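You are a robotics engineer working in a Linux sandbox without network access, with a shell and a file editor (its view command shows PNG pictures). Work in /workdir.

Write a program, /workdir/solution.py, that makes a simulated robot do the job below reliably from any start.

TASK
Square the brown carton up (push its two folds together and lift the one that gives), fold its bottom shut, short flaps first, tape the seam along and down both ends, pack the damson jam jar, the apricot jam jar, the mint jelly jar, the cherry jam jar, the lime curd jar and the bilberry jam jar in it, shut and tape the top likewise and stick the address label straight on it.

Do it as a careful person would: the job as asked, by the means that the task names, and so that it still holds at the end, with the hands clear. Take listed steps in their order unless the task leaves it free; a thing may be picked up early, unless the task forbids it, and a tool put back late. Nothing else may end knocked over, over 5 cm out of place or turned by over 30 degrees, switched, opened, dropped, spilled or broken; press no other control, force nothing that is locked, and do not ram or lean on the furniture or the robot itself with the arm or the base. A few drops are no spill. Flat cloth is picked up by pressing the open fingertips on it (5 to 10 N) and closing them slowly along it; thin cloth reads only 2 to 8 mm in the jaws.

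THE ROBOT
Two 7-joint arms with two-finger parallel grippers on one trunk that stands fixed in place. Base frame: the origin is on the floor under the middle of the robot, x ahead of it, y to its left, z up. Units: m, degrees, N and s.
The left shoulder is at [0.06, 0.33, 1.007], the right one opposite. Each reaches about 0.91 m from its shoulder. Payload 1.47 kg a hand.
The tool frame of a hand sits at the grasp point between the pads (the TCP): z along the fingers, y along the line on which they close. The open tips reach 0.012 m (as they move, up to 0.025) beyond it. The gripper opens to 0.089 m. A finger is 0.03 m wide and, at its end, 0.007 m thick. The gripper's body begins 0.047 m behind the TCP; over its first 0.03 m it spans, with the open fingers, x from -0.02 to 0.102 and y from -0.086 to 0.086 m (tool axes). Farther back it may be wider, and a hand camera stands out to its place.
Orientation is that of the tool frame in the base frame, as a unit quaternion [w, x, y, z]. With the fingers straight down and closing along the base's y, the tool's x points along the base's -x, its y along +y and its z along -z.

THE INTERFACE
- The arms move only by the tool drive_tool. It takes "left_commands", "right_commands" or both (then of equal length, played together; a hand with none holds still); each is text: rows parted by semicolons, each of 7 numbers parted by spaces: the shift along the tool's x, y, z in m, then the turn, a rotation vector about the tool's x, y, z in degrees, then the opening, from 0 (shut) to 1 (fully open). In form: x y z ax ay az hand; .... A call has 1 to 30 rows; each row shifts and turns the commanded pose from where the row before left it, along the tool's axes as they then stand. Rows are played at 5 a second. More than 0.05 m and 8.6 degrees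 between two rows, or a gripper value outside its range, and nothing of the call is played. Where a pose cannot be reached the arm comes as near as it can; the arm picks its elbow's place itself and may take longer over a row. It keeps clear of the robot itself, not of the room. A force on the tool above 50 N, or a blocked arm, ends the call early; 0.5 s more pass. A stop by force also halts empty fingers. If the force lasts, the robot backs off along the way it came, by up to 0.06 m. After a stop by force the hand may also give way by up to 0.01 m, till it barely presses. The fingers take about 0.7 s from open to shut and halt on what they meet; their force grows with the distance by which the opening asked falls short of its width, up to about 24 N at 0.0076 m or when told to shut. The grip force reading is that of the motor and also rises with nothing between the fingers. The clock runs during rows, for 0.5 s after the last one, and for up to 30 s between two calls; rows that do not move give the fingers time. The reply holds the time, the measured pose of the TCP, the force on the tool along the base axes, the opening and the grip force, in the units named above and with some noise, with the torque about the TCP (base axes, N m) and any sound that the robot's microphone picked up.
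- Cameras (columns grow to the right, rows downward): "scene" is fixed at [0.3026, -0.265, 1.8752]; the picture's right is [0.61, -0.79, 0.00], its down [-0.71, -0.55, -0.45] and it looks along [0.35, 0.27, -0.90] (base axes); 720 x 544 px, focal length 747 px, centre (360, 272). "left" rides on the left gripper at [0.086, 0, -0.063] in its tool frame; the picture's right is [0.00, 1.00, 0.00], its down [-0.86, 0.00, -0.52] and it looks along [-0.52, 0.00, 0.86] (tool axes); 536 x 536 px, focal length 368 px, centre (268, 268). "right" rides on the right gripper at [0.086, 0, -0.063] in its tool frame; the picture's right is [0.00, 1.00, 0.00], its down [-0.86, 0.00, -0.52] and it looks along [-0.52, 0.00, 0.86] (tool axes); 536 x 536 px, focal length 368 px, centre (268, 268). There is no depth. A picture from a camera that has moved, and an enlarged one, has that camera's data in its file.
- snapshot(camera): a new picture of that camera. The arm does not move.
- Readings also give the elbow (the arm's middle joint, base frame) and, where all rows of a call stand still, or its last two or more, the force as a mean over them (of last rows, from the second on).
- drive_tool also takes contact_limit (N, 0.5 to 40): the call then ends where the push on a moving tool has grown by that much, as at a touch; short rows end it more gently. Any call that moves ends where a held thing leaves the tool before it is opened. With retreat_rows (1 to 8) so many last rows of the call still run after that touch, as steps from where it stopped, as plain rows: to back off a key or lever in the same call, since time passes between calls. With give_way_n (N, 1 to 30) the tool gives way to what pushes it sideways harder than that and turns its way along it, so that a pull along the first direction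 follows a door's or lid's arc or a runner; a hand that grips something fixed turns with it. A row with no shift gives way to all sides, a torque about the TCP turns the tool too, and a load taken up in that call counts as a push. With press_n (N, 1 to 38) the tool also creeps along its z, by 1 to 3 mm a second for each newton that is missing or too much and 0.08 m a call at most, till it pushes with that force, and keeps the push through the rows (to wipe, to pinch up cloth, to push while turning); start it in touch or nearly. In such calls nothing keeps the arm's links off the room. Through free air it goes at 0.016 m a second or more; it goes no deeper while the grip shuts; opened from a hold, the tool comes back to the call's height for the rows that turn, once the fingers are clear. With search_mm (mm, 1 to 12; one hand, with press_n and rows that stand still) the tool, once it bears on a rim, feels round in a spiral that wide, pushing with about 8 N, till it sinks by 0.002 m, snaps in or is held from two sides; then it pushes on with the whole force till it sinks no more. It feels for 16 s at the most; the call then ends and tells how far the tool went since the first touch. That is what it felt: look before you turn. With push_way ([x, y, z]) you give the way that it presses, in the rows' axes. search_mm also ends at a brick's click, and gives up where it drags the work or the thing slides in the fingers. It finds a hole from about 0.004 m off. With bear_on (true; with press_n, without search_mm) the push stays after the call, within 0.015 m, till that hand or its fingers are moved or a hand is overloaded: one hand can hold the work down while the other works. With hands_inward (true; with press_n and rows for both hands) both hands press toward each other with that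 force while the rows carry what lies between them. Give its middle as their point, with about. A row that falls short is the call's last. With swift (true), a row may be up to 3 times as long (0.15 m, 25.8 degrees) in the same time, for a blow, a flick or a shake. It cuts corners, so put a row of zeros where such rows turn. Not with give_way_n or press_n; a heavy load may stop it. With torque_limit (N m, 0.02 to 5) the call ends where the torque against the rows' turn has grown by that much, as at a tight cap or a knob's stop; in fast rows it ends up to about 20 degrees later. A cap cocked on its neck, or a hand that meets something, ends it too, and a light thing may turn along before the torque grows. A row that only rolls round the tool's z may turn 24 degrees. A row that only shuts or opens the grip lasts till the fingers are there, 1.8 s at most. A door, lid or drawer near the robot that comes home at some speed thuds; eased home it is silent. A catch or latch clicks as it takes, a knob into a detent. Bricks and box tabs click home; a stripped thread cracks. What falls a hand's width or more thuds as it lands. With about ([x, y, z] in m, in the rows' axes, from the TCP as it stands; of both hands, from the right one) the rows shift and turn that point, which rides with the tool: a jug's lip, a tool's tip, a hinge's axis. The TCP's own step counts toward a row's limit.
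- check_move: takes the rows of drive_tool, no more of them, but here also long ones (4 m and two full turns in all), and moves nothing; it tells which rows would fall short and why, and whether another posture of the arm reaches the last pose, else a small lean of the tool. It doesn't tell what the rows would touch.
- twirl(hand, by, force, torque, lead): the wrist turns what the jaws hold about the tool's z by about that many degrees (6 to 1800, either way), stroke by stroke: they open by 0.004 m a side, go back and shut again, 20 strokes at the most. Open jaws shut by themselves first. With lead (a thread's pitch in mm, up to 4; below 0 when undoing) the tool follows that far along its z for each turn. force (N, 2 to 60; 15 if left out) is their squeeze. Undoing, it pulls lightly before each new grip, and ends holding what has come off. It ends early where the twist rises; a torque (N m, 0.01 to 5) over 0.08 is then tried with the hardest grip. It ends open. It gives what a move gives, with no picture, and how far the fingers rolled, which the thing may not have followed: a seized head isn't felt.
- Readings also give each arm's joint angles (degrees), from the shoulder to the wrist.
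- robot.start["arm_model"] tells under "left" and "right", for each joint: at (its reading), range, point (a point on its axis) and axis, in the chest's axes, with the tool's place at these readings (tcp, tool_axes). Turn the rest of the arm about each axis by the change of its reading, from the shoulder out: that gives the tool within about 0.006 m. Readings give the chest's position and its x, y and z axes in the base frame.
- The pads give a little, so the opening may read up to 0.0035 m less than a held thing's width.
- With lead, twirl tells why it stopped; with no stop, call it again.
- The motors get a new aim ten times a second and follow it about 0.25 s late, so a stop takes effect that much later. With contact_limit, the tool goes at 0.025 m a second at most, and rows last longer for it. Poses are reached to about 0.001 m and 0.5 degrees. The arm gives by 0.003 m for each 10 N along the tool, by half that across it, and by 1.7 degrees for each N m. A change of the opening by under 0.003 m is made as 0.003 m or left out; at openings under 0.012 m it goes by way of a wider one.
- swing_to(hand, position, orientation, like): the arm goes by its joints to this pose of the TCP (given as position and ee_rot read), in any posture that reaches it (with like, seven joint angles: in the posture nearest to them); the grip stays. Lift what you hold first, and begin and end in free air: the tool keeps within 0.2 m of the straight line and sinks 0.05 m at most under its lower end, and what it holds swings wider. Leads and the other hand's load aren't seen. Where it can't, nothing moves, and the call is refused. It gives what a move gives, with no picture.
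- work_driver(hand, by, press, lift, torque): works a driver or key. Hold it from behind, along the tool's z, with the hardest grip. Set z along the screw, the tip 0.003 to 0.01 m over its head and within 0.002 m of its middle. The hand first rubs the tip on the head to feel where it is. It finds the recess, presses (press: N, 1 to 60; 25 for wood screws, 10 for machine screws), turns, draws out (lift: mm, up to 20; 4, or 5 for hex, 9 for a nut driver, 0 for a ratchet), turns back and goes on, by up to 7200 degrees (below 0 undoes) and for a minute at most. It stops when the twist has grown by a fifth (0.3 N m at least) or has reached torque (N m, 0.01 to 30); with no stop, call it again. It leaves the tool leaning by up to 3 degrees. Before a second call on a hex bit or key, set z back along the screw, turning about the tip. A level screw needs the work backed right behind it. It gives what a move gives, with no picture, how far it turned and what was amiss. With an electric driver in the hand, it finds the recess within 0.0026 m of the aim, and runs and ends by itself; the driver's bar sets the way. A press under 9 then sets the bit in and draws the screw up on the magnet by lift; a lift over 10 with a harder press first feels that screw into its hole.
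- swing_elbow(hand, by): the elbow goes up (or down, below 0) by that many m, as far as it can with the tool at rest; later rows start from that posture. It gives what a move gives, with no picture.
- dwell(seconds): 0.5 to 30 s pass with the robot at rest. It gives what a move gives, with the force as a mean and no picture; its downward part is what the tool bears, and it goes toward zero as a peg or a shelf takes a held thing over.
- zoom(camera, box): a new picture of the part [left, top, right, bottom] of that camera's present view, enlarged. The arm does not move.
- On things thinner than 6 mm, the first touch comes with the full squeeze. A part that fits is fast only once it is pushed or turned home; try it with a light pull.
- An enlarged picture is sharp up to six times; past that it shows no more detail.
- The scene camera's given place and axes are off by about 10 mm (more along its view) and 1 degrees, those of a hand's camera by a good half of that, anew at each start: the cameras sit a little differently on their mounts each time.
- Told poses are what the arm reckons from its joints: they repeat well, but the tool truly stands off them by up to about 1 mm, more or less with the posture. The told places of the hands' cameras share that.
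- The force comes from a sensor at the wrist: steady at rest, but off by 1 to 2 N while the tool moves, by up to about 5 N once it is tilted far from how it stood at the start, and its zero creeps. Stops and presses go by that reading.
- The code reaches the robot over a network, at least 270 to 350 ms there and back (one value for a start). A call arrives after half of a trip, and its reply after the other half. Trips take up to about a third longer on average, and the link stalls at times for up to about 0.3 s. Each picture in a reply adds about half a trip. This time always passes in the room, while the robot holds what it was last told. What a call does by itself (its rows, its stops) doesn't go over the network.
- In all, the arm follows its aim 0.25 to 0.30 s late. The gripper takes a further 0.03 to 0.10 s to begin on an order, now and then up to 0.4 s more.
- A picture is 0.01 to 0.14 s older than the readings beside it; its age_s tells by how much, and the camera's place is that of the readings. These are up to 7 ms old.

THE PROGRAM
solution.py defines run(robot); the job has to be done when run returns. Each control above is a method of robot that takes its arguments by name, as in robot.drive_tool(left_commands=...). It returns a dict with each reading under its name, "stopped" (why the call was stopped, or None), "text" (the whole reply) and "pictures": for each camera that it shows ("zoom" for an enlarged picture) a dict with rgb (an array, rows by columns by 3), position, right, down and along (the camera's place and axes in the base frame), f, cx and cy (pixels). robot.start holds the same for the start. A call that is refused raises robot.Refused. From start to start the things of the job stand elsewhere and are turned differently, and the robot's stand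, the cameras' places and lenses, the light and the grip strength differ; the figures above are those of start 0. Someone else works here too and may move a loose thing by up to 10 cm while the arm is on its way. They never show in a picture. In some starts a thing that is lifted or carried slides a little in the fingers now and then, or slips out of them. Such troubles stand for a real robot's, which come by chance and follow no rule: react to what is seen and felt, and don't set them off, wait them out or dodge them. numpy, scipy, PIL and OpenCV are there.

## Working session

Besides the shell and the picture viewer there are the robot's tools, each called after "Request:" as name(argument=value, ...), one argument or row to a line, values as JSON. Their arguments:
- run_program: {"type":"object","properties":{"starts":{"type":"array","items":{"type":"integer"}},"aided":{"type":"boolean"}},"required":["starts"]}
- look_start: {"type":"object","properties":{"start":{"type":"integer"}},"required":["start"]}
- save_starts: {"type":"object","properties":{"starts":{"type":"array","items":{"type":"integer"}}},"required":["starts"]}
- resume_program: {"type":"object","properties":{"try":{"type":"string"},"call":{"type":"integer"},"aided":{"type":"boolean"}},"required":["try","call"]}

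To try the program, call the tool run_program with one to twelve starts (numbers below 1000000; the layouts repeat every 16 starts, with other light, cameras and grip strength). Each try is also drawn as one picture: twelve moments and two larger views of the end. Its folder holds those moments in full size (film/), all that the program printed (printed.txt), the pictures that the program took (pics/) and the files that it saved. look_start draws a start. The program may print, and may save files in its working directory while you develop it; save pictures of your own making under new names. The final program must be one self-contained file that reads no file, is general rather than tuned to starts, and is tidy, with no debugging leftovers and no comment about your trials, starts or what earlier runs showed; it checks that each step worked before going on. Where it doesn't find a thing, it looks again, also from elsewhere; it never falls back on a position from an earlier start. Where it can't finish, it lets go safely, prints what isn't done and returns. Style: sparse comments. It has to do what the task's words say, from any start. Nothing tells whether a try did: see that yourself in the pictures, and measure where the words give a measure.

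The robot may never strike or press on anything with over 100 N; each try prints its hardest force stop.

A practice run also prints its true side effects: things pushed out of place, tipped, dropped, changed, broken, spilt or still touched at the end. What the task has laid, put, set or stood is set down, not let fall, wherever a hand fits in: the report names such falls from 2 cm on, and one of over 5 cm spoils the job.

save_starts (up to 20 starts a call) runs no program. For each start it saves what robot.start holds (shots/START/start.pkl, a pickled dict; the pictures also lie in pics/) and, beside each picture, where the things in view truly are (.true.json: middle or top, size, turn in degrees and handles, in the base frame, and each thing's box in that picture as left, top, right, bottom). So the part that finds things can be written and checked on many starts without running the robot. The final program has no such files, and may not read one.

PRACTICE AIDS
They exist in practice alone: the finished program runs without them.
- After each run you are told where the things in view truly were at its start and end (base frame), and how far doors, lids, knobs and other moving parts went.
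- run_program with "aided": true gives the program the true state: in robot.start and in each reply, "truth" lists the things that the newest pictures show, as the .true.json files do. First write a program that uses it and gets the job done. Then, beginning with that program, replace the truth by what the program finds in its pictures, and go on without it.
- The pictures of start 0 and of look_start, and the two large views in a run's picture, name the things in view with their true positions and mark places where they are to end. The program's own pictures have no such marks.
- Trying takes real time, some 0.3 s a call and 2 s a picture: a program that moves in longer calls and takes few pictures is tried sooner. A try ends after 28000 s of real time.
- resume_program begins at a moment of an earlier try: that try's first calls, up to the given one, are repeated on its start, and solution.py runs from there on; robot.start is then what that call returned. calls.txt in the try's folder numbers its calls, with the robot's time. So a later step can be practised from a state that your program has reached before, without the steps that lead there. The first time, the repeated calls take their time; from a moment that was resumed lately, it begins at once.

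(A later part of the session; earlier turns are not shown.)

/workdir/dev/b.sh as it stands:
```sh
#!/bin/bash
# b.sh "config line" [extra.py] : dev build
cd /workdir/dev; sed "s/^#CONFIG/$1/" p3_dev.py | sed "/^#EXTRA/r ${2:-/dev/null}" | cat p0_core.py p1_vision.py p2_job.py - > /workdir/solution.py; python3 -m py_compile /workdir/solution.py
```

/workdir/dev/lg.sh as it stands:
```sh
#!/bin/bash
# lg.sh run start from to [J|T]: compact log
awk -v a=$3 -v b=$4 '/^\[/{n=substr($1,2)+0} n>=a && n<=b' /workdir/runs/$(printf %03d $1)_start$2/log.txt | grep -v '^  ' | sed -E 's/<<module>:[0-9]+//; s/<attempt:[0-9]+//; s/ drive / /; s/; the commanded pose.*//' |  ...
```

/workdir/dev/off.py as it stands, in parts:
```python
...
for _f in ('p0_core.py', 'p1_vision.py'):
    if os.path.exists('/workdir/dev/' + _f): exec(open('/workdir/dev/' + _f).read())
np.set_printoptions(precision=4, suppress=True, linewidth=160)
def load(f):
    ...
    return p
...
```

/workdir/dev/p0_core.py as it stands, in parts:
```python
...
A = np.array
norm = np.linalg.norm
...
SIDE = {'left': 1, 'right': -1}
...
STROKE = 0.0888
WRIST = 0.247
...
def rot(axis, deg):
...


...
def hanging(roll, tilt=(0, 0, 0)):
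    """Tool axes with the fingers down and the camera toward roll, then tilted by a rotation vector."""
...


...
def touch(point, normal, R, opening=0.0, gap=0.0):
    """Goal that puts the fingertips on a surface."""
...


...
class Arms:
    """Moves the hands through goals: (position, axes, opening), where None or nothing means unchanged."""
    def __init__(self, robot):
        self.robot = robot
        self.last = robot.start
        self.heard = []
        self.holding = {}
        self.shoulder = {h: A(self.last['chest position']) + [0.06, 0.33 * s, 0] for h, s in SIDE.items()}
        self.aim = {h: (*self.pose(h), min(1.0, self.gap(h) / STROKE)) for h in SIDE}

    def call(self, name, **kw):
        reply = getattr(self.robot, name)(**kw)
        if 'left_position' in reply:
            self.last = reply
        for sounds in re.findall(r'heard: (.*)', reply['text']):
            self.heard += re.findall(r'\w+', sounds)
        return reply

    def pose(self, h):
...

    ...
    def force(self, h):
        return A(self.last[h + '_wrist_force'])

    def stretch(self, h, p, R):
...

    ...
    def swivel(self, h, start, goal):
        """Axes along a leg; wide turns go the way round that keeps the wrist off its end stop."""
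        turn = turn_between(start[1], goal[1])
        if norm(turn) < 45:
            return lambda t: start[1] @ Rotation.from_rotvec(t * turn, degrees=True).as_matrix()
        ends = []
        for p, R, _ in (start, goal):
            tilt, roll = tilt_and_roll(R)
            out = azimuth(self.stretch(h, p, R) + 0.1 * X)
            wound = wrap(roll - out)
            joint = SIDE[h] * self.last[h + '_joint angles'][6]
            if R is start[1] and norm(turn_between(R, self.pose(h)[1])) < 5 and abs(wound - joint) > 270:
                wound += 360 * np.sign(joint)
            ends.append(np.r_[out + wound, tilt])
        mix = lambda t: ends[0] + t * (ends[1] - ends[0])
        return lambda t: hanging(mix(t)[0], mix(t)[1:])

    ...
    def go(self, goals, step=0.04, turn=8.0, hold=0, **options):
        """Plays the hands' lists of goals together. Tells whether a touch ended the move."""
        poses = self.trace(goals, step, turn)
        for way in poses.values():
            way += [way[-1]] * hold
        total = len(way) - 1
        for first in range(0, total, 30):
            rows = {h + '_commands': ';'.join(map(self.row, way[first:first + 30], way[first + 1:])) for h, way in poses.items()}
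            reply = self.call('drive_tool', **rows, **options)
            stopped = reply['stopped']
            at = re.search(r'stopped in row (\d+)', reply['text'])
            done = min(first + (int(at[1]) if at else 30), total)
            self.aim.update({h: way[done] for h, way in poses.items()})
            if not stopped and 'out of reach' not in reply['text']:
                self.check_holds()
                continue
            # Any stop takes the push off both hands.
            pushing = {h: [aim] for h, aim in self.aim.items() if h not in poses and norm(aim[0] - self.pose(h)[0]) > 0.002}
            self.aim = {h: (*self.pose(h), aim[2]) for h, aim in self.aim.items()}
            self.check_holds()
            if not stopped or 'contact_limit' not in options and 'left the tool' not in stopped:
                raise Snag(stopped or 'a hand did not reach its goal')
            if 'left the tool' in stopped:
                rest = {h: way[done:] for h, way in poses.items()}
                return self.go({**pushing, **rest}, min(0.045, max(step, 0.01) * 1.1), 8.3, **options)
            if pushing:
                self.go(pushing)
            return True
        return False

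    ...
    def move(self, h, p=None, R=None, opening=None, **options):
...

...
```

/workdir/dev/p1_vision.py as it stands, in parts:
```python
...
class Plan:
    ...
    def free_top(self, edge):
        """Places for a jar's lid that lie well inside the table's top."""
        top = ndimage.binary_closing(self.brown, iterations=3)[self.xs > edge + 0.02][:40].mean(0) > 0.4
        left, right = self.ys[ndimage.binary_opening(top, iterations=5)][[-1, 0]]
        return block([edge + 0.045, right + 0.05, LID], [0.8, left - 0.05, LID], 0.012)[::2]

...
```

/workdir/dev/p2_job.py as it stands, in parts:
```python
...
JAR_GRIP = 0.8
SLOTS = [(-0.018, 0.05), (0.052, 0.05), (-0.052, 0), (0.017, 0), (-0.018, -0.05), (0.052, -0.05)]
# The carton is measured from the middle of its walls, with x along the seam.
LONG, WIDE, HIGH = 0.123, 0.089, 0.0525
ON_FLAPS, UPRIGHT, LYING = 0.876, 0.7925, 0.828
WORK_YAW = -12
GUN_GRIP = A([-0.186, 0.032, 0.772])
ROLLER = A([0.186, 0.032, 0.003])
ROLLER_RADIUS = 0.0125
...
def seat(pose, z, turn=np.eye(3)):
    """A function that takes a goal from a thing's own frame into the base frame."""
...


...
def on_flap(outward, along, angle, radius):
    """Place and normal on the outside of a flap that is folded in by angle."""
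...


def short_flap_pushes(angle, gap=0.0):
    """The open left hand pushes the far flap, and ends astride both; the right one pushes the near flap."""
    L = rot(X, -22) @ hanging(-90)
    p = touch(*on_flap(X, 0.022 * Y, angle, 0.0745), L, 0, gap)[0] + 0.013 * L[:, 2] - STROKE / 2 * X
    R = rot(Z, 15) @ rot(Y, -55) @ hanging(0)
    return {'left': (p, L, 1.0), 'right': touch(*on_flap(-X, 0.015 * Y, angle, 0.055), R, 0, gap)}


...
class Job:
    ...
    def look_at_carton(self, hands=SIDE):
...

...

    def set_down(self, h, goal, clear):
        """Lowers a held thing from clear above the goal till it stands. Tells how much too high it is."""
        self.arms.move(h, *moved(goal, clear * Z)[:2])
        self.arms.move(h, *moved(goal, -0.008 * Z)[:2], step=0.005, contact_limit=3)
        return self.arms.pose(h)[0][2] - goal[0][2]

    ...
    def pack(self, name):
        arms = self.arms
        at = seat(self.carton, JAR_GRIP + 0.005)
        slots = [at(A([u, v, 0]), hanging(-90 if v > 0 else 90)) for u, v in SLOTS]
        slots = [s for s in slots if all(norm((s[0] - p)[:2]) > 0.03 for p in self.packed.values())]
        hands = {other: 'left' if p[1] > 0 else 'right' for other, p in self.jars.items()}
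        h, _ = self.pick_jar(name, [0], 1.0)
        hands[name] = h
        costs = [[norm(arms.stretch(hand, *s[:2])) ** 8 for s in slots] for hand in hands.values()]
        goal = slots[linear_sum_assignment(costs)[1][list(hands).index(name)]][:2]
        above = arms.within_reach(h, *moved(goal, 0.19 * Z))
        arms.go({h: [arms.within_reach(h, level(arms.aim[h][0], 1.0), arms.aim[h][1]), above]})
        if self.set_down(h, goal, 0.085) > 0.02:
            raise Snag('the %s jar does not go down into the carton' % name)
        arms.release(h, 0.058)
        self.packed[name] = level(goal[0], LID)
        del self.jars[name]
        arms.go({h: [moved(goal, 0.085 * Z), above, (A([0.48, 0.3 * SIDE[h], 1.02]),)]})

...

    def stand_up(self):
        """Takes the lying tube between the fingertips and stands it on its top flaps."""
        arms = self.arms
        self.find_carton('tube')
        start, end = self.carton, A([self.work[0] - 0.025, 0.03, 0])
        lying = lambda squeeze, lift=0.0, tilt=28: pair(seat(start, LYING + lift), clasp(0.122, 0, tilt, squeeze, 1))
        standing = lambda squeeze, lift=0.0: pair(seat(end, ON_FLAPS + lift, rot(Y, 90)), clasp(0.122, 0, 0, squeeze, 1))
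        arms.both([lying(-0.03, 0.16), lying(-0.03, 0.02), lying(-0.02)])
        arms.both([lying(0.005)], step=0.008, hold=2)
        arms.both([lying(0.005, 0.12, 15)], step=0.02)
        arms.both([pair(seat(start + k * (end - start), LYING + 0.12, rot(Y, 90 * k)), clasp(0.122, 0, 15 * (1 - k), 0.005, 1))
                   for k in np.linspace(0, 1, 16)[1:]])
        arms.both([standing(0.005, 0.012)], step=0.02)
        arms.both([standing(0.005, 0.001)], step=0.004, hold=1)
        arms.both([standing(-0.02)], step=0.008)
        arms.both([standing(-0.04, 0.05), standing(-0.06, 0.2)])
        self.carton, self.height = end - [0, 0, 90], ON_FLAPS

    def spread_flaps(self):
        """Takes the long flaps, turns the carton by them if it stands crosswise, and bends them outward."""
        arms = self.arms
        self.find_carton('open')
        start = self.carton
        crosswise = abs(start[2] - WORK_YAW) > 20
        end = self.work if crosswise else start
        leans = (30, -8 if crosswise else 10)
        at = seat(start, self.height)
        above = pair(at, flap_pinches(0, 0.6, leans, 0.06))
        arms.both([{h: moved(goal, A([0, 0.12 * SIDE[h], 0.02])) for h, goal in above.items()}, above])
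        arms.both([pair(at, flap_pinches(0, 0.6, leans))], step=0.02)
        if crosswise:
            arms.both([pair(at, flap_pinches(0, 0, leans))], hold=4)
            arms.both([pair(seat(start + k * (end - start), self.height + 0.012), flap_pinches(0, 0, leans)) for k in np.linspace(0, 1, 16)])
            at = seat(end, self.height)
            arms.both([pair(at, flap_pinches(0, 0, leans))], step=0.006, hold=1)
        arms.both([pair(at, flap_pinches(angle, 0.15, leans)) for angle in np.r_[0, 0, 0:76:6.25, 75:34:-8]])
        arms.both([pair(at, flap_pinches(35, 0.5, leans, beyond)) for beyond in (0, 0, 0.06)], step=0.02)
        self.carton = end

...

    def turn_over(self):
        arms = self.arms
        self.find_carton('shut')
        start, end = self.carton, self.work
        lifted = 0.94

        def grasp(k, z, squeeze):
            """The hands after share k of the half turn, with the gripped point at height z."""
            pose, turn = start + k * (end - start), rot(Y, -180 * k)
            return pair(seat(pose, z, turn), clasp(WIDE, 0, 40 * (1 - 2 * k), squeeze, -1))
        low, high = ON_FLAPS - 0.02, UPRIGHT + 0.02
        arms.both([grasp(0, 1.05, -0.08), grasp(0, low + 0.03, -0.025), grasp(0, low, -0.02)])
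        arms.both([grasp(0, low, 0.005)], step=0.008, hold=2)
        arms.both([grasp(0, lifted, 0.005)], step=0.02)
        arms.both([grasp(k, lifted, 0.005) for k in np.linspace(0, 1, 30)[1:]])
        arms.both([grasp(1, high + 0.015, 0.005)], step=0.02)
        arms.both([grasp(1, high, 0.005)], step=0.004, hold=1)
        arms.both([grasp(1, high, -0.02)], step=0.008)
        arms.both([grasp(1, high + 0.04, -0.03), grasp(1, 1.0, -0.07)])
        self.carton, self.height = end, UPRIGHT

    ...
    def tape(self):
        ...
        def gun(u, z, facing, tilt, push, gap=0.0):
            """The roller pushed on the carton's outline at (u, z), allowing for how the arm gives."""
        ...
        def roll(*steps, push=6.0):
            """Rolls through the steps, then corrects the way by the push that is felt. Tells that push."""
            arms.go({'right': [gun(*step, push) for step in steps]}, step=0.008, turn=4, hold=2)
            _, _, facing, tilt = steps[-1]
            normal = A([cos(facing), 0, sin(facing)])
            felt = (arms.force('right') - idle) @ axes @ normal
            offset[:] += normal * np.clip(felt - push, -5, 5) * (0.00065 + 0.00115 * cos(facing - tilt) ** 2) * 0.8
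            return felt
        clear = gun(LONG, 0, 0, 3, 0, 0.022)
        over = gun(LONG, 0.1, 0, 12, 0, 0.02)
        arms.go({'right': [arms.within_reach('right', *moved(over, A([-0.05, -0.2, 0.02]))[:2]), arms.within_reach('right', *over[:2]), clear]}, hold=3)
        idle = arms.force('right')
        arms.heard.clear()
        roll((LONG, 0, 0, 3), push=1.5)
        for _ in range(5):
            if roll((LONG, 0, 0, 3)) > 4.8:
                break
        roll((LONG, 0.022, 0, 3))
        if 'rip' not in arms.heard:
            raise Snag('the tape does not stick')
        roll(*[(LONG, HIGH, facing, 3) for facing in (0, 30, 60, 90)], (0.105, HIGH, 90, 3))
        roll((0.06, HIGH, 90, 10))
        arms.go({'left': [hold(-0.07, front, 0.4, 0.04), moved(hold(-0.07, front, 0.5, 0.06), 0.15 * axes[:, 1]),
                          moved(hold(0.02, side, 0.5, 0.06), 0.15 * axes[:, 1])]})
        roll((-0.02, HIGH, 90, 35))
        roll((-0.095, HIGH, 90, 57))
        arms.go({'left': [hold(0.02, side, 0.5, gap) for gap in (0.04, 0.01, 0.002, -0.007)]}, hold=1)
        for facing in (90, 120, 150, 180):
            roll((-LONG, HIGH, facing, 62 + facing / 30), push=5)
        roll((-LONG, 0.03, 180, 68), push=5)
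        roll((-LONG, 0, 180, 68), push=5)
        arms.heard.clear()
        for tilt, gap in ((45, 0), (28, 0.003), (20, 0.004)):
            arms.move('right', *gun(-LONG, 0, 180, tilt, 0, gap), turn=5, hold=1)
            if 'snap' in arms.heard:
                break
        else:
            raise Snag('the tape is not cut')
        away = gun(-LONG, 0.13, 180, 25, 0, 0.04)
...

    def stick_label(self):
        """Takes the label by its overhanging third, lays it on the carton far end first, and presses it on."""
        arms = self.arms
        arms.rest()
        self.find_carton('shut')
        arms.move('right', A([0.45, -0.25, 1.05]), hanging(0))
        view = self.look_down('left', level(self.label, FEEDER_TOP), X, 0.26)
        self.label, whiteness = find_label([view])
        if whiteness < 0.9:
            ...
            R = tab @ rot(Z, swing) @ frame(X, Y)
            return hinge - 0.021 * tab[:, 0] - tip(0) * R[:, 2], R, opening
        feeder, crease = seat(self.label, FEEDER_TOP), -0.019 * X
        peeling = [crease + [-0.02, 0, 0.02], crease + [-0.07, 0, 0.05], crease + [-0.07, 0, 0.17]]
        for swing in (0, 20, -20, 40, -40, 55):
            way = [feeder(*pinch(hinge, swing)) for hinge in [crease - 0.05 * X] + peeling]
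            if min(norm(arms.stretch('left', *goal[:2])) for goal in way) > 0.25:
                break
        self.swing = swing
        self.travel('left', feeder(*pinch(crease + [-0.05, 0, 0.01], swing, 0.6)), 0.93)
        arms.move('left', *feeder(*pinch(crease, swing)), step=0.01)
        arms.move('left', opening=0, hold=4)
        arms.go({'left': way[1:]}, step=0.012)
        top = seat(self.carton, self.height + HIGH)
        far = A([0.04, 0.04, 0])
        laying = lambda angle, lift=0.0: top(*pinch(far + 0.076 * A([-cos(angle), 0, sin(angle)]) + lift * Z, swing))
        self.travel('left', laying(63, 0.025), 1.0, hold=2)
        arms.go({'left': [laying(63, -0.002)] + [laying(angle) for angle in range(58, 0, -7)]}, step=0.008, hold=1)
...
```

```bash
cd /workdir/dev
python3 - <<'E'
s=open('p2_job.py').read()
s=s.replace("GUN_GRIP = A([-0.186, 0.032, 0.772])\nROLLER = A([0.186, 0.032, 0.003])","GUN_GRIP = A([-0.203, 0.032, 0.773])\nROLLER = A([0.203, 0.032, 0.004])")
s=s.replace("SLOTS = [(-0.018, 0.05), (0.052, 0.05), (-0.052, 0), (0.017, 0), (-0.018, -0.05), (0.052, -0.05)]","SLOTS = [(-0.025, 0.053), (0.042, 0.053), (-0.042, 0), (0.025, 0), (-0.025, -0.053), (0.042, -0.053)]")
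s=s.replace("""    L = rot(X, -22) @ hanging(-90)
    p = touch(*on_flap(X, 0.022 * Y, angle, 0.0745), L, 0, gap)[0] + 0.013 * L[:, 2] - STROKE / 2 * X
""","""    L = rot(Y, -25 * max(0, 1 - angle / 80)) @ rot(X, -22) @ hanging(-90)
    p = touch(*on_flap(X, 0.022 * Y, angle, 0.0745), L, 0, gap)[0] + 0.013 * L[:, 2] + STROKE / 2 * L[:, 1]
""")
open('p2_job.py','w').write(s)
s=open('p0_core.py').read()
s=s.replace("norm(aim[0] - self.pose(h)[0]) > 0.002}","norm(aim[0] - self.pose(h)[0]) > 0.003}")
open('p0_core.py','w').write(s)
E
cat > fake.py <<'E'
import traceback, sys
for _f in ('p0_core.py', 'p1_vision.py', 'p2_job.py'):
    exec(compile(open('/workdir/dev/' + _f).read(), _f, 'exec'))
print(hanging(-90)[:, 1])
class Fake:
    class Refused(Exception): pass
    def __init__(s):
        s.p = {h: (A([0.42, 0.33 * k, 1.12]), hanging(0), 1.0) for h, k in SIDE.items()}
        s.t = 0; s.start = s.reply(); s.worst = {}
    def reply(s):
        r = {'chest position': [0, 0, 1.007], 'text': 'heard: rip snap', 'stopped': None, 'clock': s.t}
        for h, (p, R, o) in s.p.items():
            x, y, z, w = Rotation.from_matrix(R).as_quat()
            r.update({h + '_position': p, h + '_ee_rot': [w, x, y, z], h + '_opening': o * STROKE, h + '_wrist_force': [0, 0, 0], h + '_joint angles': [0] * 7})
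        return r
    def drive_tool(s, **kw):
        who = [f.name + ':' + str(f.lineno) for f in traceback.extract_stack()[:-1] if f.filename == 'p2_job.py'][:1]
        for h in SIDE:
            if h + '_commands' not in kw: continue
            p, R, o = s.p[h]; ds = []
            rows = kw[h + '_commands'].split(';')
            for row in rows:
                v = A(row.split(), float)
                assert norm(v[:3]) < 0.05 and norm(v[3:6]) < 8.6 and 0 <= v[6] <= 1, (who, v)
                p = p + R @ v[:3]; R = R @ Rotation.from_rotvec(v[3:6], degrees=True).as_matrix(); o = v[6]
                ds.append(norm(p - WRIST * R[:, 2] - [0.06, 0.33 * SIDE[h], 1.007]))
            s.p[h] = p, R, o
            if max(ds) > 0.68 or min(ds) < 0.24: print('   ', who, h, '%.3f %.3f' % (min(ds), max(ds)))
        s.t += len(rows) / 5 + 0.9
        return s.reply()
Arms.grip = lambda self, h, w: self.move(h, opening=0.1, hold=4)
for x in (0.555, 0.6):
    print('x', x)
    job = Job(Fake())
    job.work = A([x, 0.01, WORK_YAW]); job.gun = A([0.77, -0.45, 0]); job.label = A([0.63, 0.385, -90])
    job.carton, job.height = A([x + 0.008, -0.09, 0]), LYING
    def find_carton(state, hands=SIDE):
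        job.look_at_carton(hands)
        if state == 'folded': job.carton = job.carton + [0.008, 0.007, 5]
    job.find_carton = find_carton
    job.view = lambda h: None
    find_gun = lambda v: job.gun
    find_label = lambda v: (job.label, 2)
    job.arms.force = lambda h: np.zeros(3)
    for name in ('stand_up', 'spread_flaps', 'fold', 'tape', 'turn_over', 'spread_flaps', 'fold', 'tape', 'stick_label'):
        print(name, round(job.arms.robot.t))
        if name != 'tape' or len(sys.argv) > 1: getattr(job, name)()
    job.carton = job.work
    for u, v in SLOTS:
        g = seat(job.carton, JAR_GRIP + 0.005)(A([u, v, 0]), hanging(-90 if v > 0 else 90))
        print((u, v), ['%.3f' % norm(job.arms.stretch(h, *g[:2])) for h in SIDE])
E
python3 fake.py
```

```text
[-1.000000e+00 -6.123234e-17  0.000000e+00]
x 0.555
stand_up 0
spread_flaps 22
fold 48
tape 79
turn_over 79
spread_flaps 107
fold 122
    ['fold:438'] right 0.240 0.403
tape 154
stick_label 154
    ['stick_label:587'] left 0.444 0.683
    ['stick_label:590'] left 0.659 0.705
    ['stick_label:594'] left 0.361 0.683
    ['stick_label:604'] left 0.212 0.276
(-0.025, 0.053) ['0.551', '0.626']
(0.042, 0.053) ['0.615', '0.669']
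(-0.042, 0) ['0.552', '0.574']
(0.025, 0) ['0.615', '0.620']
(-0.025, -0.053) ['0.590', '0.547']
(0.042, -0.053) ['0.650', '0.596']
x 0.6
stand_up 0
spread_flaps 22
    ['spread_flaps:420'] left 0.369 0.687
fold 48
tape 79
turn_over 79
spread_flaps 107
fold 122
tape 154
stick_label 154
    ['stick_label:587'] left 0.444 0.683
    ['stick_label:590'] left 0.659 0.705
    ['stick_label:594'] left 0.394 0.683
(-0.025, 0.053) ['0.590', '0.661']
(0.042, 0.053) ['0.655', '0.707']
(-0.042, 0) ['0.590', '0.610']
(0.025, 0) ['0.653', '0.658']
(-0.025, -0.053) ['0.625', '0.585']
(0.042, -0.053) ['0.687', '0.636']
```

```bash
cd /workdir/dev; python3 - <<'E'
s=open('p2_job.py').read()
s=s.replace("0.00115","0.00135")
old=s[s.index("        for facing in (90, 120, 150, 180):\n"):s.index("        roll((-LONG, 0, 180, 68), push=5)")]
new='''        # A hard push would lock the roller on the corner, so it goes round lightly.
        arms.go({'right': [gun(-0.118, HIGH, 90, 63, 5), gun(-0.12, HIGH, 115, 65, 4), gun(-LONG, 0.049, 145, 67, 2.5),
                           gun(-LONG, 0.049, 175, 68, 1), gun(-LONG, 0.042, 180, 68, 1)]}, step=0.008, turn=4)
        for _ in range(5):
            if roll((-LONG, 0.042, 180, 68), push=5) > 4:
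                break
        roll((-LONG, 0.025, 180, 68), push=5)
'''
s=s.replace(old,new)
s=s.replace("        self.swing = swing\n","")
s=s.replace("""    def set_down(self, h, goal, clear):""","""    def set_down(self, h, goal, clear, touch=3):""").replace("step=0.005, contact_limit=3)","step=0.005, contact_limit=touch)")
s=s.replace("if self.set_down(h, goal, 0.085) > 0.02:","if self.set_down(h, goal, 0.085, 4) > 0.02:")
open('p2_job.py','w').write(s)
s=open('fake.py').read()
s=s.replace("0.385, -90]","0.385, 0]")
open('fake.py','w').write(s)
E
python3 fake.py t | head -60; sed -n '/def pack/,/^    # The carton/p' p2_job.py
```

```text
[-1.000000e+00 -6.123234e-17  0.000000e+00]
x 0.555
stand_up 0
spread_flaps 22
fold 48
tape 79
    ['tape:544'] right 0.225 0.341
    ['tape:547'] right 0.182 0.220
    ['tape:550'] right 0.184 0.184
    ['tape:550'] right 0.186 0.186
    ['tape:550'] right 0.188 0.188
    ['tape:550'] right 0.189 0.189
    ['tape:550'] right 0.191 0.191
    ['tape:552'] right 0.192 0.194
    ['tape:553'] right 0.195 0.199
    ['tape:556'] right 0.204 0.233
turn_over 178
spread_flaps 208
fold 223
    ['fold:438'] right 0.240 0.403
tape 254
    ['tape:544'] right 0.221 0.325
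    ['tape:547'] right 0.196 0.218
    ['tape:550'] right 0.201 0.201
    ['tape:550'] right 0.202 0.202
    ['tape:550'] right 0.204 0.204
    ['tape:550'] right 0.206 0.206
    ['tape:550'] right 0.208 0.208
    ['tape:552'] right 0.211 0.217
    ['tape:553'] right 0.220 0.231
    ['tape:556'] right 0.231 0.242
stick_label 354
    ['stick_label:607'] left 0.216 0.246
(-0.025, 0.053) ['0.551', '0.626']
(0.042, 0.053) ['0.615', '0.669']
(-0.042, 0) ['0.552', '0.574']
(0.025, 0) ['0.615', '0.620']
(-0.025, -0.053) ['0.590', '0.547']
(0.042, -0.053) ['0.650', '0.596']
x 0.6
stand_up 0
spread_flaps 22
    ['spread_flaps:420'] left 0.369 0.687
fold 48
tape 79
    ['tape:529'] right 0.602 0.703
    ['tape:532'] right 0.679 0.697
    ['tape:547'] right 0.213 0.256
    ['tape:550'] right 0.215 0.215
    ['tape:550'] right 0.218 0.218
    ['tape:550'] right 0.220 0.220
    ['tape:550'] right 0.222 0.222
    ['tape:550'] right 0.225 0.225
    ['tape:552'] right 0.225 0.227
    ['tape:553'] right 0.228 0.233
    ['tape:556'] right 0.239 0.272
turn_over 178
spread_flaps 208
fold 223
tape 254
    def pack(self, name):
        arms = self.arms
        at = seat(self.carton, JAR_GRIP + 0.005)
        slots = [at(A([u, v, 0]), hanging(-90 if v > 0 else 90)) for u, v in SLOTS]
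        slots = [s for s in slots if all(norm((s[0] - p)[:2]) > 0.03 for p in self.packed.values())]
        hands = {other: 'left' if p[1] > 0 else 'right' for other, p in self.jars.items()}
        h, _ = self.pick_jar(name, [0], 1.0)
        hands[name] = h
        costs = [[norm(arms.stretch(hand, *s[:2])) ** 8 for s in slots] for hand in hands.values()]
        goal = slots[linear_sum_assignment(costs)[1][list(hands).index(name)]][:2]
        above = arms.within_reach(h, *moved(goal, 0.19 * Z))
        arms.go({h: [arms.within_reach(h, level(arms.aim[h][0], 1.0), arms.aim[h][1]), above]})
        if self.set_down(h, goal, 0.085, 4) > 0.02:
            raise Snag('the %s jar does not go down into the carton' % name)
        arms.release(h, 0.058)
        self.packed[name] = level(goal[0], LID)
        del self.jars[name]
        arms.go({h: [moved(goal, 0.085 * Z), above, (A([0.48, 0.3 * SIDE[h], 1.02]),)]})

    # The carton
```

```bash
cd /workdir; python3 - <<'E'
import pickle, numpy as np
s=pickle.load(open('shots/0/start.pkl','rb'))
m=s['arm_model']['right']
print(type(m), m.keys() if isinstance(m,dict) else len(m))
for k,v in m.items(): print(k, v)
E
dev/lg.sh 37 6 118 127 J | cut -c1-230
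```

```text
<class 'dict'> dict_keys(['at', 'range', 'point', 'axis', 'slides', 'tcp', 'tool_axes'])
at [-48.27, -15.42, 11.33, 113.06, 3.04, 82.06, 142.24]
range [[-175.0, 175.0], [-116.0, 118.0], [-175.0, 175.0], [-3.0, 181.0], [-175.0, 175.0], [-95.0, 178.0], [-175.0, 175.0]]
point [[0.06, -0.33, 0.0], [0.06, -0.33, 0.0], [0.0081, -0.2718, 0.2824], [0.0489, -0.302, 0.2961], [0.328, -0.513, 0.3256], [0.328, -0.513, 0.3256], [0.3881, -0.5596, 0.2287]]
axis [[0.0, 0.0, 1.0], [0.7463, 0.6657, 0.0], [-0.177, 0.1985, 0.964], [0.6057, 0.794, -0.0522], [0.7831, -0.6064, -0.1377], [0.6123, 0.7906, 0.0002], [0.0004, -0.0001, -1.0]]
slides [False, False, False, False, False, False, False]
tcp [0.3882, -0.5596, 0.0789]
tool_axes [[-1.0, -0.0001, -0.0004], [-0.0001, 1.0, -0.0001], [0.0004, -0.0001, -1.0]]
[118 t=305] roll:1133<tape:1156 | R 0.317 0.040 1.064 F(1.7 1.3 1.7) o=22.0 J(41 -27 -5 158 122 58 -20) heard: rip, rip
[119 t=307] tape:1157 | L 0.574 0.022 0.956 F(-1.0 0.2 9.4) o=44.5 J(10 20 12 100 37 57 -96) 
[120 t=310] roll:1133<tape:1159 | L 0.574 0.022 0.956 F(-0.9 0.5 9.3) o=44.5 J(10 20 12 100 37 57 -96) | R 0.272 0.045 1.044 F(-0.8 1.7 -1.4) o=22.0 J(43 -31 1 165 130 56 -31) heard: rip
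[121 t=311] roll:1133<tape:1159 | L 0.574 0.022 0.956 F(-1.2 0.4 9.5) o=44.5 J(10 20 12 100 37 57 -96) | R 0.267 0.046 1.041 F(1.8 1.4 -5.4) o=22.0 J(44 -32 1 165 132 56 -32) 
[122 t=313] roll:1133<tape:1159 | L 0.574 0.022 0.956 F(-0.9 0.5 9.2) o=44.5 J(10 20 12 100 37 57 -96) | R 0.265 0.047 1.035 F(-1.2 1.5 -2.6) o=22.0 J(43 -31 2 166 132 57 -35) 
[123 t=314] roll:1133<tape:1159 | L 0.574 0.023 0.956 F(-0.8 0.7 9.3) o=44.5 J(10 20 12 100 37 57 -96) | R 0.263 0.048 1.031 F(-3.3 1.0 0.1) o=22.0 J(43 -30 2 166 133 58 -38) 
[124 t=316] roll:1133<tape:1160 | L 0.576 0.024 0.956 F(3.2 -0.3 6.9) o=44.7 J(10 20 12 100 37 56 -97) | R 0.259 0.050 1.015 F(-11.1 2.7 9.2) o=23.2 J(43 -26 2 167 134 62 -43) 
[125 t=318] roll:1133<tape:1161 | L 0.576 0.024 0.956 F(2.6 0.2 7.7) o=44.7 J(10 20 12 100 37 56 -97) | R 0.261 0.047 0.975 F(1.7 1.5 -5.2) o=22.5 J(42 -18 1 168 136 68 -47) 
[126 t=320] tape:1164 | L 0.576 0.024 0.956 F(2.5 0.1 7.9) o=44.7 J(10 20 12 100 37 56 -97) | R 0.311 0.041 1.028 F(1.8 1.4 -5.5) o=22.0 J(40 -22 -4 161 125 62 -14) 
[127 t=322] tape:1164 | L 0.576 0.024 0.956 F(2.1 0.3 7.9) o=44.7 J(10 20 12 100 37 56 -97) | R 0.358 0.035 1.053 F(1.5 1.6 -5.6) o=22.0 J(39 -18 -9 154 118 63 9) heard: snap
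```

```bash
cd /workdir/dev; python3 - <<'E'
s=open('p2_job.py').read()
s=s.replace("WORK_YAW = -12","WORK_YAW = -15")
s=s.replace("clear = gun(LONG, 0, 0, 3, 0, 0.022)","clear = gun(LONG, 0, 0, 8, 0, 0.018)")
s=s.replace("(LONG, 0, 0, 3)","(LONG, 0, 0, 6)").replace("(LONG, 0.022, 0, 3)","(LONG, 0.022, 0, 6)").replace("(LONG, HIGH, facing, 3) for","(LONG, HIGH, facing, 6) for").replace("(0.105, HIGH, 90, 3)","(0.105, HIGH, 90, 6)")
open('p2_job.py','w').write(s)
s=open('fake.py').read()
s=s.replace("open('/workdir/dev/' + _f).read(), _f","open('/workdir/dev/' + _f).read().replace('felt = (arms', 'felt = push #'), _f")
s=s.replace("if state == 'folded':","if state == 'folded' and job.height > 0.8:")
open('fake.py','w').write(s)
E
python3 fake.py t | head -60
```

```text
[-1.000000e+00 -6.123234e-17  0.000000e+00]
x 0.555
stand_up 0
spread_flaps 22
fold 48
tape 79
    ['tape:547'] right 0.218 0.257
    ['tape:550'] right 0.220 0.220
    ['tape:552'] right 0.219 0.219
    ['tape:553'] right 0.219 0.220
    ['tape:556'] right 0.225 0.255
turn_over 166
spread_flaps 195
fold 210
    ['fold:444'] right 0.235 0.429
tape 241
    ['tape:547'] right 0.228 0.245
    ['tape:550'] right 0.231 0.231
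    ['tape:552'] right 0.232 0.236
    ['tape:553'] right 0.238 0.246
stick_label 329
    ['stick_label:607'] left 0.229 0.265
(-0.025, 0.053) ['0.553', '0.628']
(0.042, 0.053) ['0.618', '0.670']
(-0.042, 0) ['0.551', '0.576']
(0.025, 0) ['0.615', '0.619']
(-0.025, -0.053) ['0.587', '0.546']
(0.042, -0.053) ['0.648', '0.593']
x 0.6
stand_up 0
spread_flaps 22
    ['spread_flaps:420'] left 0.369 0.687
fold 48
    ['fold:446'] left 0.628 0.681
tape 79
turn_over 166
    ['turn_over:465'] left 0.548 0.686
spread_flaps 195
fold 210
tape 241
stick_label 329
(-0.025, 0.053) ['0.593', '0.664']
(0.042, 0.053) ['0.658', '0.707']
(-0.042, 0) ['0.589', '0.612']
(0.025, 0) ['0.653', '0.657']
(-0.025, -0.053) ['0.622', '0.584']
(0.042, -0.053) ['0.685', '0.633']
```

```bash
cd /workdir/dev; ./b.sh "LAST=99"
```

```text
(no output)
```

Request:
run_program(
  starts=[16,17,18,19,22],
  aided=true,
)

```text
start 16: the program ran to its end; ended at 496 s after 190 calls; force stops 0; side effects: mint jelly jar was let fall 4 cm into its place; picture: runs/042_start16/film.png
truly, at the start (base frame, m): brown carton middle [0.658, 0.088, 0.742], turned -103.0 degrees; damson jam jar middle [0.541, 0.4, 0.772], turned -57.0 degrees; brown carton inside top [0.614, 0.098, 0.828], turned -103.0 degrees; apricot jam jar middle [0.628, 0.28, 0.772], turned 77.0 degrees; mint jelly jar middle [0.796, 0.273, 0.772], turned -26.0 degrees; cherry jam jar middle [0.567, -0.23, 0.772], turned -108.0 degrees; lime curd jar middle [0.673, -0.253, 0.772], turned -77.0 degrees; bilberry jam jar middle [0.878, -0.228, 0.772], turned 134.0 degrees; address label middle [0.658, 0.421, 0.816], turned -83.0 degrees; brown carton left bottom flap middle [0.578, 0.142, 0.749], turned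 to 0.0 degrees (shut 90.0, open 0.0); brown carton front bottom flap middle [0.566, 0.108, 0.742], turned to 0.0 degrees (shut 90.0, open 0.0); brown carton left wall middle [0.666, 0.122, 0.749], turned to 2.0 degrees (shut 90.0, open 0.0); brown carton back bottom flap middle [0.529, -0.057, 0.752], turned to 0.0 degrees (shut 90.0, open 0.0); label feeder middle [0.684, 0.424, 0.777], turned -83.0 degrees; brown carton right bottom flap middle [0.525, -0.092, 0.745], turned to -0.0 degrees (shut 90.0, open 0.0)
truly, at the end (base frame, m): brown carton middle [0.576, -0.076, 0.792], turned 165.0 degrees; damson jam jar middle [0.654, 0.049, 0.78], turned -170.0 degrees; brown carton inside top [0.599, 0.008, 0.748], turned 165.0 degrees; apricot jam jar middle [0.557, 0.018, 0.78], turned -151.0 degrees; mint jelly jar middle [0.711, 0.289, 0.772], turned 15.0 degrees; cherry jam jar middle [0.646, -0.273, 0.772], turned -116.0 degrees; bilberry jam jar middle [0.694, -0.524, 0.772], turned 139.0 degrees; address label middle [0.658, 0.421, 0.816], turned -83.0 degrees; brown carton front top flap middle [0.57, -0.098, 0.88], turned to -31.6 degrees (shut 90.0, open 0.0); label feeder middle [0.684, 0.424, 0.777], turned -83.0 degrees; brown carton back top flap middle [0.631, 0.113, 0.88], turned to -32.3 degrees (shut 90.0, open 0.0); brown carton right top flap middle [0.482, 0.04, 0.882], turned to -0.5 degrees (shut 90.0, open 0.0); brown carton back wall middle [0.625, 0.091, 0.792], turned to 89.0 degrees (shut 90.0, open 0.0); brown carton left top flap middle [0.718, -0.025, 0.882], turned to -0.0 degrees (shut 90.0, open 0.0); brown carton right wall middle [0.483, 0.04, 0.792], turned to 91.0 degrees (shut 90.0, open 0.0); brown carton front bottom flap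 middle [0.587, -0.034, 0.742], turned to 90.1 degrees (shut 90.0, open 0.0)
truly, parts that move: brown carton left bottom flap turns from 90 (shut) to 0 (open) degrees: 0 at the start, 0 to 94.5 on the way, 89.8 at the end; brown carton front bottom flap turns from 90 (shut) to 0 (open) degrees: 0 at the start, -33.1 to 90.3 on the way, 90.1 at the end; brown carton left wall turns from 90 (shut) to 0 (open) degrees: 2 at the start, 2 to 134.9 on the way, 91 at the end; brown carton back bottom flap turns from 90 (shut) to 0 (open) degrees: 0 at the start, -33.2 to 90.3 on the way, 90.1 at the end; brown carton right bottom flap turns from 90 (shut) to 0 (open) degrees: -0 at the start, -0 to 96 on the way, 89.8 at the end; brown carton back wall turns from 90 (shut) to 0 (open) degrees: 178 at the start, 45.1 to 178 on the way, 89 at the end; brown carton right top flap turns from 90 (shut) to 0 (open) degrees: -0 at the start, -0.5 to -0 on the way, -0.5 at the end; brown carton back top flap turns from 90 (shut) to 0 (open) degrees: 0 at the start, -32.7 to 0.8 on the way, -32.3 at the end
snag: a thing slipped out of the left hand 189
FAILED step 12 pack the mint jelly jar Slip('a thing slipped out of the left hand') call 189

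start 17: the program ran to its end; ended at 186 s after 88 calls; force stops 0; side effects: jam carton left is still touched; picture: runs/042_start17/film.png
truly, at the start (base frame, m): brown carton middle [0.505, 0.085, 0.742], turned -90.0 degrees; damson jam jar middle [0.394, 0.266, 0.772], turned 67.0 degrees; brown carton inside top [0.46, 0.085, 0.828], turned -90.0 degrees; apricot jam jar middle [0.384, 0.352, 0.772], turned -103.0 degrees; mint jelly jar middle [0.735, 0.234, 0.772], turned -107.0 degrees; cherry jam jar middle [0.406, -0.235, 0.772], turned -34.0 degrees; lime curd jar middle [0.529, -0.245, 0.772], turned -70.0 degrees; bilberry jam jar middle [0.682, -0.224, 0.772], turned -173.0 degrees; address label middle [0.532, 0.303, 0.816], turned -107.0 degrees; brown carton back bottom flap middle [0.411, -0.085, 0.752], turned to 0.0 degrees (shut 90.0, open 0.0); brown carton back wall middle [0.505, -0.085, 0.752], turned to 178.0 degrees (shut 90.0, open 0.0); brown carton back top flap middle [0.599, -0.085, 0.752], turned to 0.0 degrees (shut 90.0, open 0.0); label feeder middle [0.557, 0.296, 0.777], turned -107.0 degrees; brown carton left bottom flap middle [0.415, 0.12, 0.749], turned to 0.0 degrees (shut 90.0, open 0.0); red tape gun middle [0.528, -0.385, 0.769], turned 0.0 degrees; brown carton front bottom flap middle [0.411, 0.085, 0.742], turned to 0.0 degrees (shut 90.0, open 0.0)
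truly, at the end (base frame, m): damson jam jar middle [0.444, 0.313, 0.772], turned 68.0 degrees; brown carton inside top [0.46, 0.084, 0.828], turned -90.0 degrees; mint jelly jar middle [0.717, 0.245, 0.772], turned -107.0 degrees; cherry jam jar middle [0.381, -0.293, 0.772], turned -43.0 degrees; lime curd jar middle [0.442, -0.495, 0.772], turned -104.0 degrees; bilberry jam jar middle [0.644, -0.519, 0.772], turned 175.0 degrees; address label middle [0.532, 0.303, 0.816], turned -107.0 degrees; brown carton left wall middle [0.505, 0.119, 0.749], turned to 2.0 degrees (shut 90.0, open 0.0); label feeder middle [0.557, 0.296, 0.777], turned -107.0 degrees; brown carton left top flap middle [0.595, 0.118, 0.749], turned to 0.0 degrees (shut 90.0, open 0.0); brown carton left bottom flap middle [0.415, 0.119, 0.749], turned to 0.0 degrees (shut 90.0, open 0.0); brown carton right wall middle [0.504, -0.122, 0.745], turned to 2.0 degrees (shut 90.0, open 0.0); red tape gun middle [0.528, -0.385, 0.769], turned 0.0 degrees; brown carton front top flap middle [0.599, 0.083, 0.742], turned to 0.0 degrees (shut 90.0, open 0.0); brown carton right top flap middle [0.594, -0.122, 0.745], turned to -0.0 degrees (shut 90.0, open 0.0); brown carton front bottom flap middle [0.411, 0.084, 0.742], turned to 0.0 degrees (shut 90.0, open 0.0)
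truly, parts that move: brown carton back bottom flap turns from 90 (shut) to 0 (open) degrees: 0 at the start, 0 to 0 on the way, 0 at the end; brown carton back wall turns from 90 (shut) to 0 (open) degrees: 178 at the start, 178 to 178 on the way, 178 at the end; brown carton back top flap turns from 90 (shut) to 0 (open) degrees: 0 at the start, 0 to 0 on the way, 0 at the end; brown carton left bottom flap turns from 90 (shut) to 0 (open) degrees: 0 at the start, 0 to 0 on the way, 0 at the end; brown carton front bottom flap turns from 90 (shut) to 0 (open) degrees: 0 at the start, 0 to 0 on the way, 0 at the end; brown carton left wall turns from 90 (shut) to 0 (open) degrees: 2 at the start, 2 to 2 on the way, 2 at the end; brown carton front top flap turns from 90 (shut) to 0 (open) degrees: 0 at the start, 0 to 0 on the way, 0 at the end; brown carton left top flap turns from 90 (shut) to 0 (open) degrees: 0 at the start, 0 to 0 on the way, 0 at the end
snag: something is in the way of the damson jam jar 18
snag: something is in the way at the folds 87
FAILED step 2 square the carton up Snag('something is in the way at the folds') call 87

start 18: the program ran to its end; ended at 84 s after 41 calls; force stops 0; side effects: damson jam jar was let fall 4 cm into its place; picture: runs/042_start18/film.png
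truly, at the start (base frame, m): brown carton middle [0.58, -0.019, 0.742], turned -83.0 degrees; damson jam jar middle [0.491, 0.198, 0.772], turned -54.0 degrees; brown carton inside top [0.536, -0.025, 0.828], turned -83.0 degrees; apricot jam jar middle [0.718, 0.158, 0.772], turned 100.0 degrees; mint jelly jar middle [0.503, 0.285, 0.772], turned 71.0 degrees; cherry jam jar middle [0.586, -0.365, 0.772], turned -97.0 degrees; lime curd jar middle [0.785, -0.027, 0.772], turned -151.0 degrees; bilberry jam jar middle [0.778, -0.318, 0.772], turned -6.0 degrees; address label middle [0.683, 0.281, 0.816], turned -61.0 degrees; brown carton back bottom flap middle [0.507, -0.199, 0.752], turned to 0.0 degrees (shut 90.0, open 0.0); brown carton left bottom flap middle [0.487, 0.005, 0.749], turned to 0.0 degrees (shut 90.0, open 0.0); brown carton back wall middle [0.6, -0.188, 0.752], turned to 178.0 degrees (shut 90.0, open 0.0); brown carton front bottom flap middle [0.487, -0.03, 0.742], turned to 0.0 degrees (shut 90.0, open 0.0); brown carton left wall middle [0.576, 0.015, 0.749], turned to 2.0 degrees (shut 90.0, open 0.0); label feeder middle [0.706, 0.293, 0.777], turned -61.0 degrees; brown carton back top flap middle [0.693, -0.177, 0.752], turned to 0.0 degrees (shut 90.0, open 0.0)
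truly, at the end (base frame, m): brown carton middle [0.58, -0.019, 0.742], turned -83.0 degrees; damson jam jar middle [0.487, 0.196, 0.772], turned -59.0 degrees; brown carton inside top [0.536, -0.025, 0.828], turned -83.0 degrees; apricot jam jar middle [0.718, 0.158, 0.772], turned 100.0 degrees; mint jelly jar middle [0.503, 0.285, 0.772], turned 71.0 degrees; cherry jam jar middle [0.538, -0.396, 0.772], turned -86.0 degrees; lime curd jar middle [0.785, -0.027, 0.772], turned -151.0 degrees; bilberry jam jar middle [0.647, -0.623, 0.772], turned -44.0 degrees; address label middle [0.683, 0.281, 0.816], turned -61.0 degrees; red tape gun middle [0.628, -0.485, 0.769], turned 0.0 degrees; label feeder middle [0.706, 0.293, 0.777], turned -61.0 degrees; brown carton left bottom flap middle [0.487, 0.005, 0.749], turned to 0.0 degrees (shut 90.0, open 0.0); brown carton left wall middle [0.576, 0.015, 0.749], turned to 2.0 degrees (shut 90.0, open 0.0); brown carton front bottom flap middle [0.487, -0.03, 0.742], turned to 0.0 degrees (shut 90.0, open 0.0); brown carton left top flap middle [0.665, 0.026, 0.749], turned to 0.0 degrees (shut 90.0, open 0.0); brown carton front top flap middle [0.673, -0.008, 0.742], turned to 0.0 degrees (shut 90.0, open 0.0)
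truly, parts that move: brown carton back bottom flap turns from 90 (shut) to 0 (open) degrees: 0 at the start, 0 to 0 on the way, 0 at the end; brown carton left bottom flap turns from 90 (shut) to 0 (open) degrees: 0 at the start, 0 to 0 on the way, 0 at the end; brown carton back wall turns from 90 (shut) to 0 (open) degrees: 178 at the start, 178 to 178 on the way, 178 at the end; brown carton front bottom flap turns from 90 (shut) to 0 (open) degrees: 0 at the start, 0 to 0 on the way, 0 at the end; brown carton left wall turns from 90 (shut) to 0 (open) degrees: 2 at the start, 2 to 2 on the way, 2 at the end; brown carton back top flap turns from 90 (shut) to 0 (open) degrees: 0 at the start, 0 to 0 on the way, 0 at the end; brown carton left top flap turns from 90 (shut) to 0 (open) degrees: 0 at the start, 0 to 0 on the way, 0 at the end; brown carton front top flap turns from 90 (shut) to 0 (open) degrees: 0 at the start, 0 to 0 on the way, 0 at the end
snag: a thing slipped out of the left hand 40
FAILED step 1 square the carton up Slip('a thing slipped out of the left hand') call 40

start 19: the program ran to its end; ended at 159 s after 70 calls; force stops 0; side effects: none; picture: runs/042_start19/film.png
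truly, at the start (base frame, m): brown carton middle [0.555, -0.065, 0.742], turned -90.0 degrees; damson jam jar middle [0.733, 0.048, 0.772], turned -86.0 degrees; brown carton inside top [0.51, -0.065, 0.828], turned -90.0 degrees; apricot jam jar middle [0.571, 0.103, 0.772], turned 75.0 degrees; mint jelly jar middle [0.493, 0.134, 0.772], turned 113.0 degrees; cherry jam jar middle [0.45, -0.416, 0.772], turned -138.0 degrees; lime curd jar middle [0.56, -0.412, 0.772], turned -71.0 degrees; bilberry jam jar middle [0.691, -0.43, 0.772], turned 1.0 degrees; address label middle [0.58, 0.235, 0.816], turned -90.0 degrees; brown carton back bottom flap middle [0.461, -0.235, 0.752], turned to 0.0 degrees (shut 90.0, open 0.0); brown carton back wall middle [0.555, -0.235, 0.752], turned to 178.0 degrees (shut 90.0, open 0.0); brown carton left bottom flap middle [0.465, -0.03, 0.749], turned to 0.0 degrees (shut 90.0, open 0.0); brown carton front bottom flap middle [0.461, -0.065, 0.742], turned to 0.0 degrees (shut 90.0, open 0.0); brown carton left wall middle [0.555, -0.03, 0.749], turned to 2.0 degrees (shut 90.0, open 0.0); brown carton back top flap middle [0.649, -0.235, 0.752], turned to 0.0 degrees (shut 90.0, open 0.0); label feeder middle [0.606, 0.235, 0.777], turned -90.0 degrees
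truly, at the end (base frame, m): brown carton middle [0.554, -0.193, 0.742], turned -90.0 degrees; damson jam jar middle [0.715, 0.354, 0.772], turned -61.0 degrees; apricot jam jar middle [0.572, 0.377, 0.772], turned 164.0 degrees; mint jelly jar middle [0.441, 0.283, 0.772], turned 100.0 degrees; cherry jam jar middle [0.45, -0.416, 0.772], turned -138.0 degrees; lime curd jar middle [0.516, -0.446, 0.772], turned -46.0 degrees; bilberry jam jar middle [0.691, -0.43, 0.772], turned 1.0 degrees; address label middle [0.58, 0.235, 0.816], turned -90.0 degrees; brown carton left bottom flap middle [0.464, -0.086, 0.828], turned to -0.1 degrees (shut 90.0, open 0.0); brown carton right bottom flap middle [0.464, -0.33, 0.827], turned to 0.0 degrees (shut 90.0, open 0.0); brown carton back bottom flap middle [0.46, -0.224, 0.912], turned to 0.1 degrees (shut 90.0, open 0.0); brown carton left wall middle [0.554, -0.087, 0.828], turned to 79.4 degrees (shut 90.0, open 0.0); brown carton right wall middle [0.553, -0.33, 0.827], turned to 79.4 degrees (shut 90.0, open 0.0); brown carton back wall middle [0.554, -0.224, 0.913], turned to 100.6 degrees (shut 90.0, open 0.0); brown carton left top flap middle [0.644, -0.087, 0.828], turned to -0.1 degrees (shut 90.0, open 0.0); brown carton right top flap middle [0.643, -0.33, 0.827], turned to 0.0 degrees (shut 90.0, open 0.0)
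truly, parts that move: brown carton back bottom flap turns from 90 (shut) to 0 (open) degrees: 0 at the start, 0 to 0.1 on the way, 0.1 at the end; brown carton back wall turns from 90 (shut) to 0 (open) degrees: 178 at the start, 45 to 178 on the way, 100.6 at the end; brown carton left bottom flap turns from 90 (shut) to 0 (open) degrees: 0 at the start, -0.1 to 0 on the way, -0.1 at the end; brown carton front bottom flap turns from 90 (shut) to 0 (open) degrees: 0 at the start, 0 to 0 on the way, 0 at the end; brown carton left wall turns from 90 (shut) to 0 (open) degrees: 2 at the start, 2 to 110 on the way, 79.4 at the end; brown carton back top flap turns from 90 (shut) to 0 (open) degrees: 0 at the start, 0 to 0.1 on the way, 0.1 at the end; brown carton front top flap turns from 90 (shut) to 0 (open) degrees: 0 at the start, 0 to 0 on the way, 0 at the end; brown carton left top flap turns from 90 (shut) to 0 (open) degrees: 0 at the start, -0.1 to 0 on the way, -0.1 at the end
FAILED step 3 fold the bottom shut KeyError('brown carton inside') call 69

start 22: the program ran to its end; ended at 836 s after 308 calls; force stops 0; side effects: none; picture: runs/042_start22/film.png
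truly, at the start (base frame, m): brown carton middle [0.581, 0.021, 0.742], turned -62.0 degrees; damson jam jar middle [0.511, 0.301, 0.772], turned -16.0 degrees; brown carton inside top [0.541, 0.0, 0.828], turned -62.0 degrees; apricot jam jar middle [0.502, 0.209, 0.772], turned -145.0 degrees; mint jelly jar middle [0.692, 0.221, 0.772], turned 93.0 degrees; cherry jam jar middle [0.497, -0.3, 0.772], turned -4.0 degrees; lime curd jar middle [0.66, -0.29, 0.772], turned 46.0 degrees; bilberry jam jar middle [0.76, -0.3, 0.772], turned 103.0 degrees; address label middle [0.65, 0.34, 0.816], turned -78.0 degrees; brown carton back bottom flap middle [0.577, -0.173, 0.752], turned to 0.0 degrees (shut 90.0, open 0.0); brown carton front bottom flap middle [0.498, -0.023, 0.742], turned to 0.0 degrees (shut 90.0, open 0.0); brown carton left bottom flap middle [0.485, 0.01, 0.749], turned to 0.0 degrees (shut 90.0, open 0.0); brown carton back wall middle [0.66, -0.13, 0.752], turned to 178.0 degrees (shut 90.0, open 0.0); brown carton left wall middle [0.564, 0.052, 0.749], turned to 2.0 degrees (shut 90.0, open 0.0); brown carton back top flap middle [0.743, -0.086, 0.752], turned to 0.0 degrees (shut 90.0, open 0.0); brown carton front top flap middle [0.664, 0.065, 0.742], turned to 0.0 degrees (shut 90.0, open 0.0)
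truly, at the end (base frame, m): brown carton middle [0.532, -0.072, 0.792], turned 165.0 degrees; address label middle [0.547, 0.056, 0.845], turned -105.0 degrees; brown carton right top flap middle [0.478, 0.033, 0.839], turned to 89.9 degrees (shut 90.0, open 0.0); brown carton back top flap middle [0.565, 0.054, 0.843], turned to 90.1 degrees (shut 90.0, open 0.0); brown carton front top flap middle [0.543, -0.03, 0.843], turned to 90.1 degrees (shut 90.0, open 0.0); label feeder middle [0.675, 0.346, 0.777], turned -78.0 degrees; brown carton back wall middle [0.576, 0.096, 0.792], turned to 90.1 degrees (shut 90.0, open 0.0); red tape gun middle [0.632, -0.434, 0.769], turned 1.0 degrees; brown carton right wall middle [0.436, 0.044, 0.792], turned to 89.9 degrees (shut 90.0, open 0.0)
truly, parts that move: brown carton back bottom flap turns from 90 (shut) to 0 (open) degrees: 0 at the start, -33.5 to 90.3 on the way, 90 at the end; brown carton front bottom flap turns from 90 (shut) to 0 (open) degrees: 0 at the start, -33.1 to 90.3 on the way, 90 at the end; brown carton left bottom flap turns from 90 (shut) to 0 (open) degrees: 0 at the start, -0.1 to 95.4 on the way, 89.7 at the end; brown carton back wall turns from 90 (shut) to 0 (open) degrees: 178 at the start, 45.4 to 178 on the way, 90.1 at the end; brown carton left wall turns from 90 (shut) to 0 (open) degrees: 2 at the start, 2 to 110.2 on the way, 89.9 at the end; brown carton back top flap turns from 90 (shut) to 0 (open) degrees: 0 at the start, -32.9 to 90.3 on the way, 90.1 at the end; brown carton front top flap turns from 90 (shut) to 0 (open) degrees: 0 at the start, -32.7 to 90.3 on the way, 90.1 at the end; brown carton left top flap turns from 90 (shut) to 0 (open) degrees: 0 at the start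, -0.6 to 95.8 on the way, 89.9 at the end
snag: the left hand missed its grip 170
done 835.6
```

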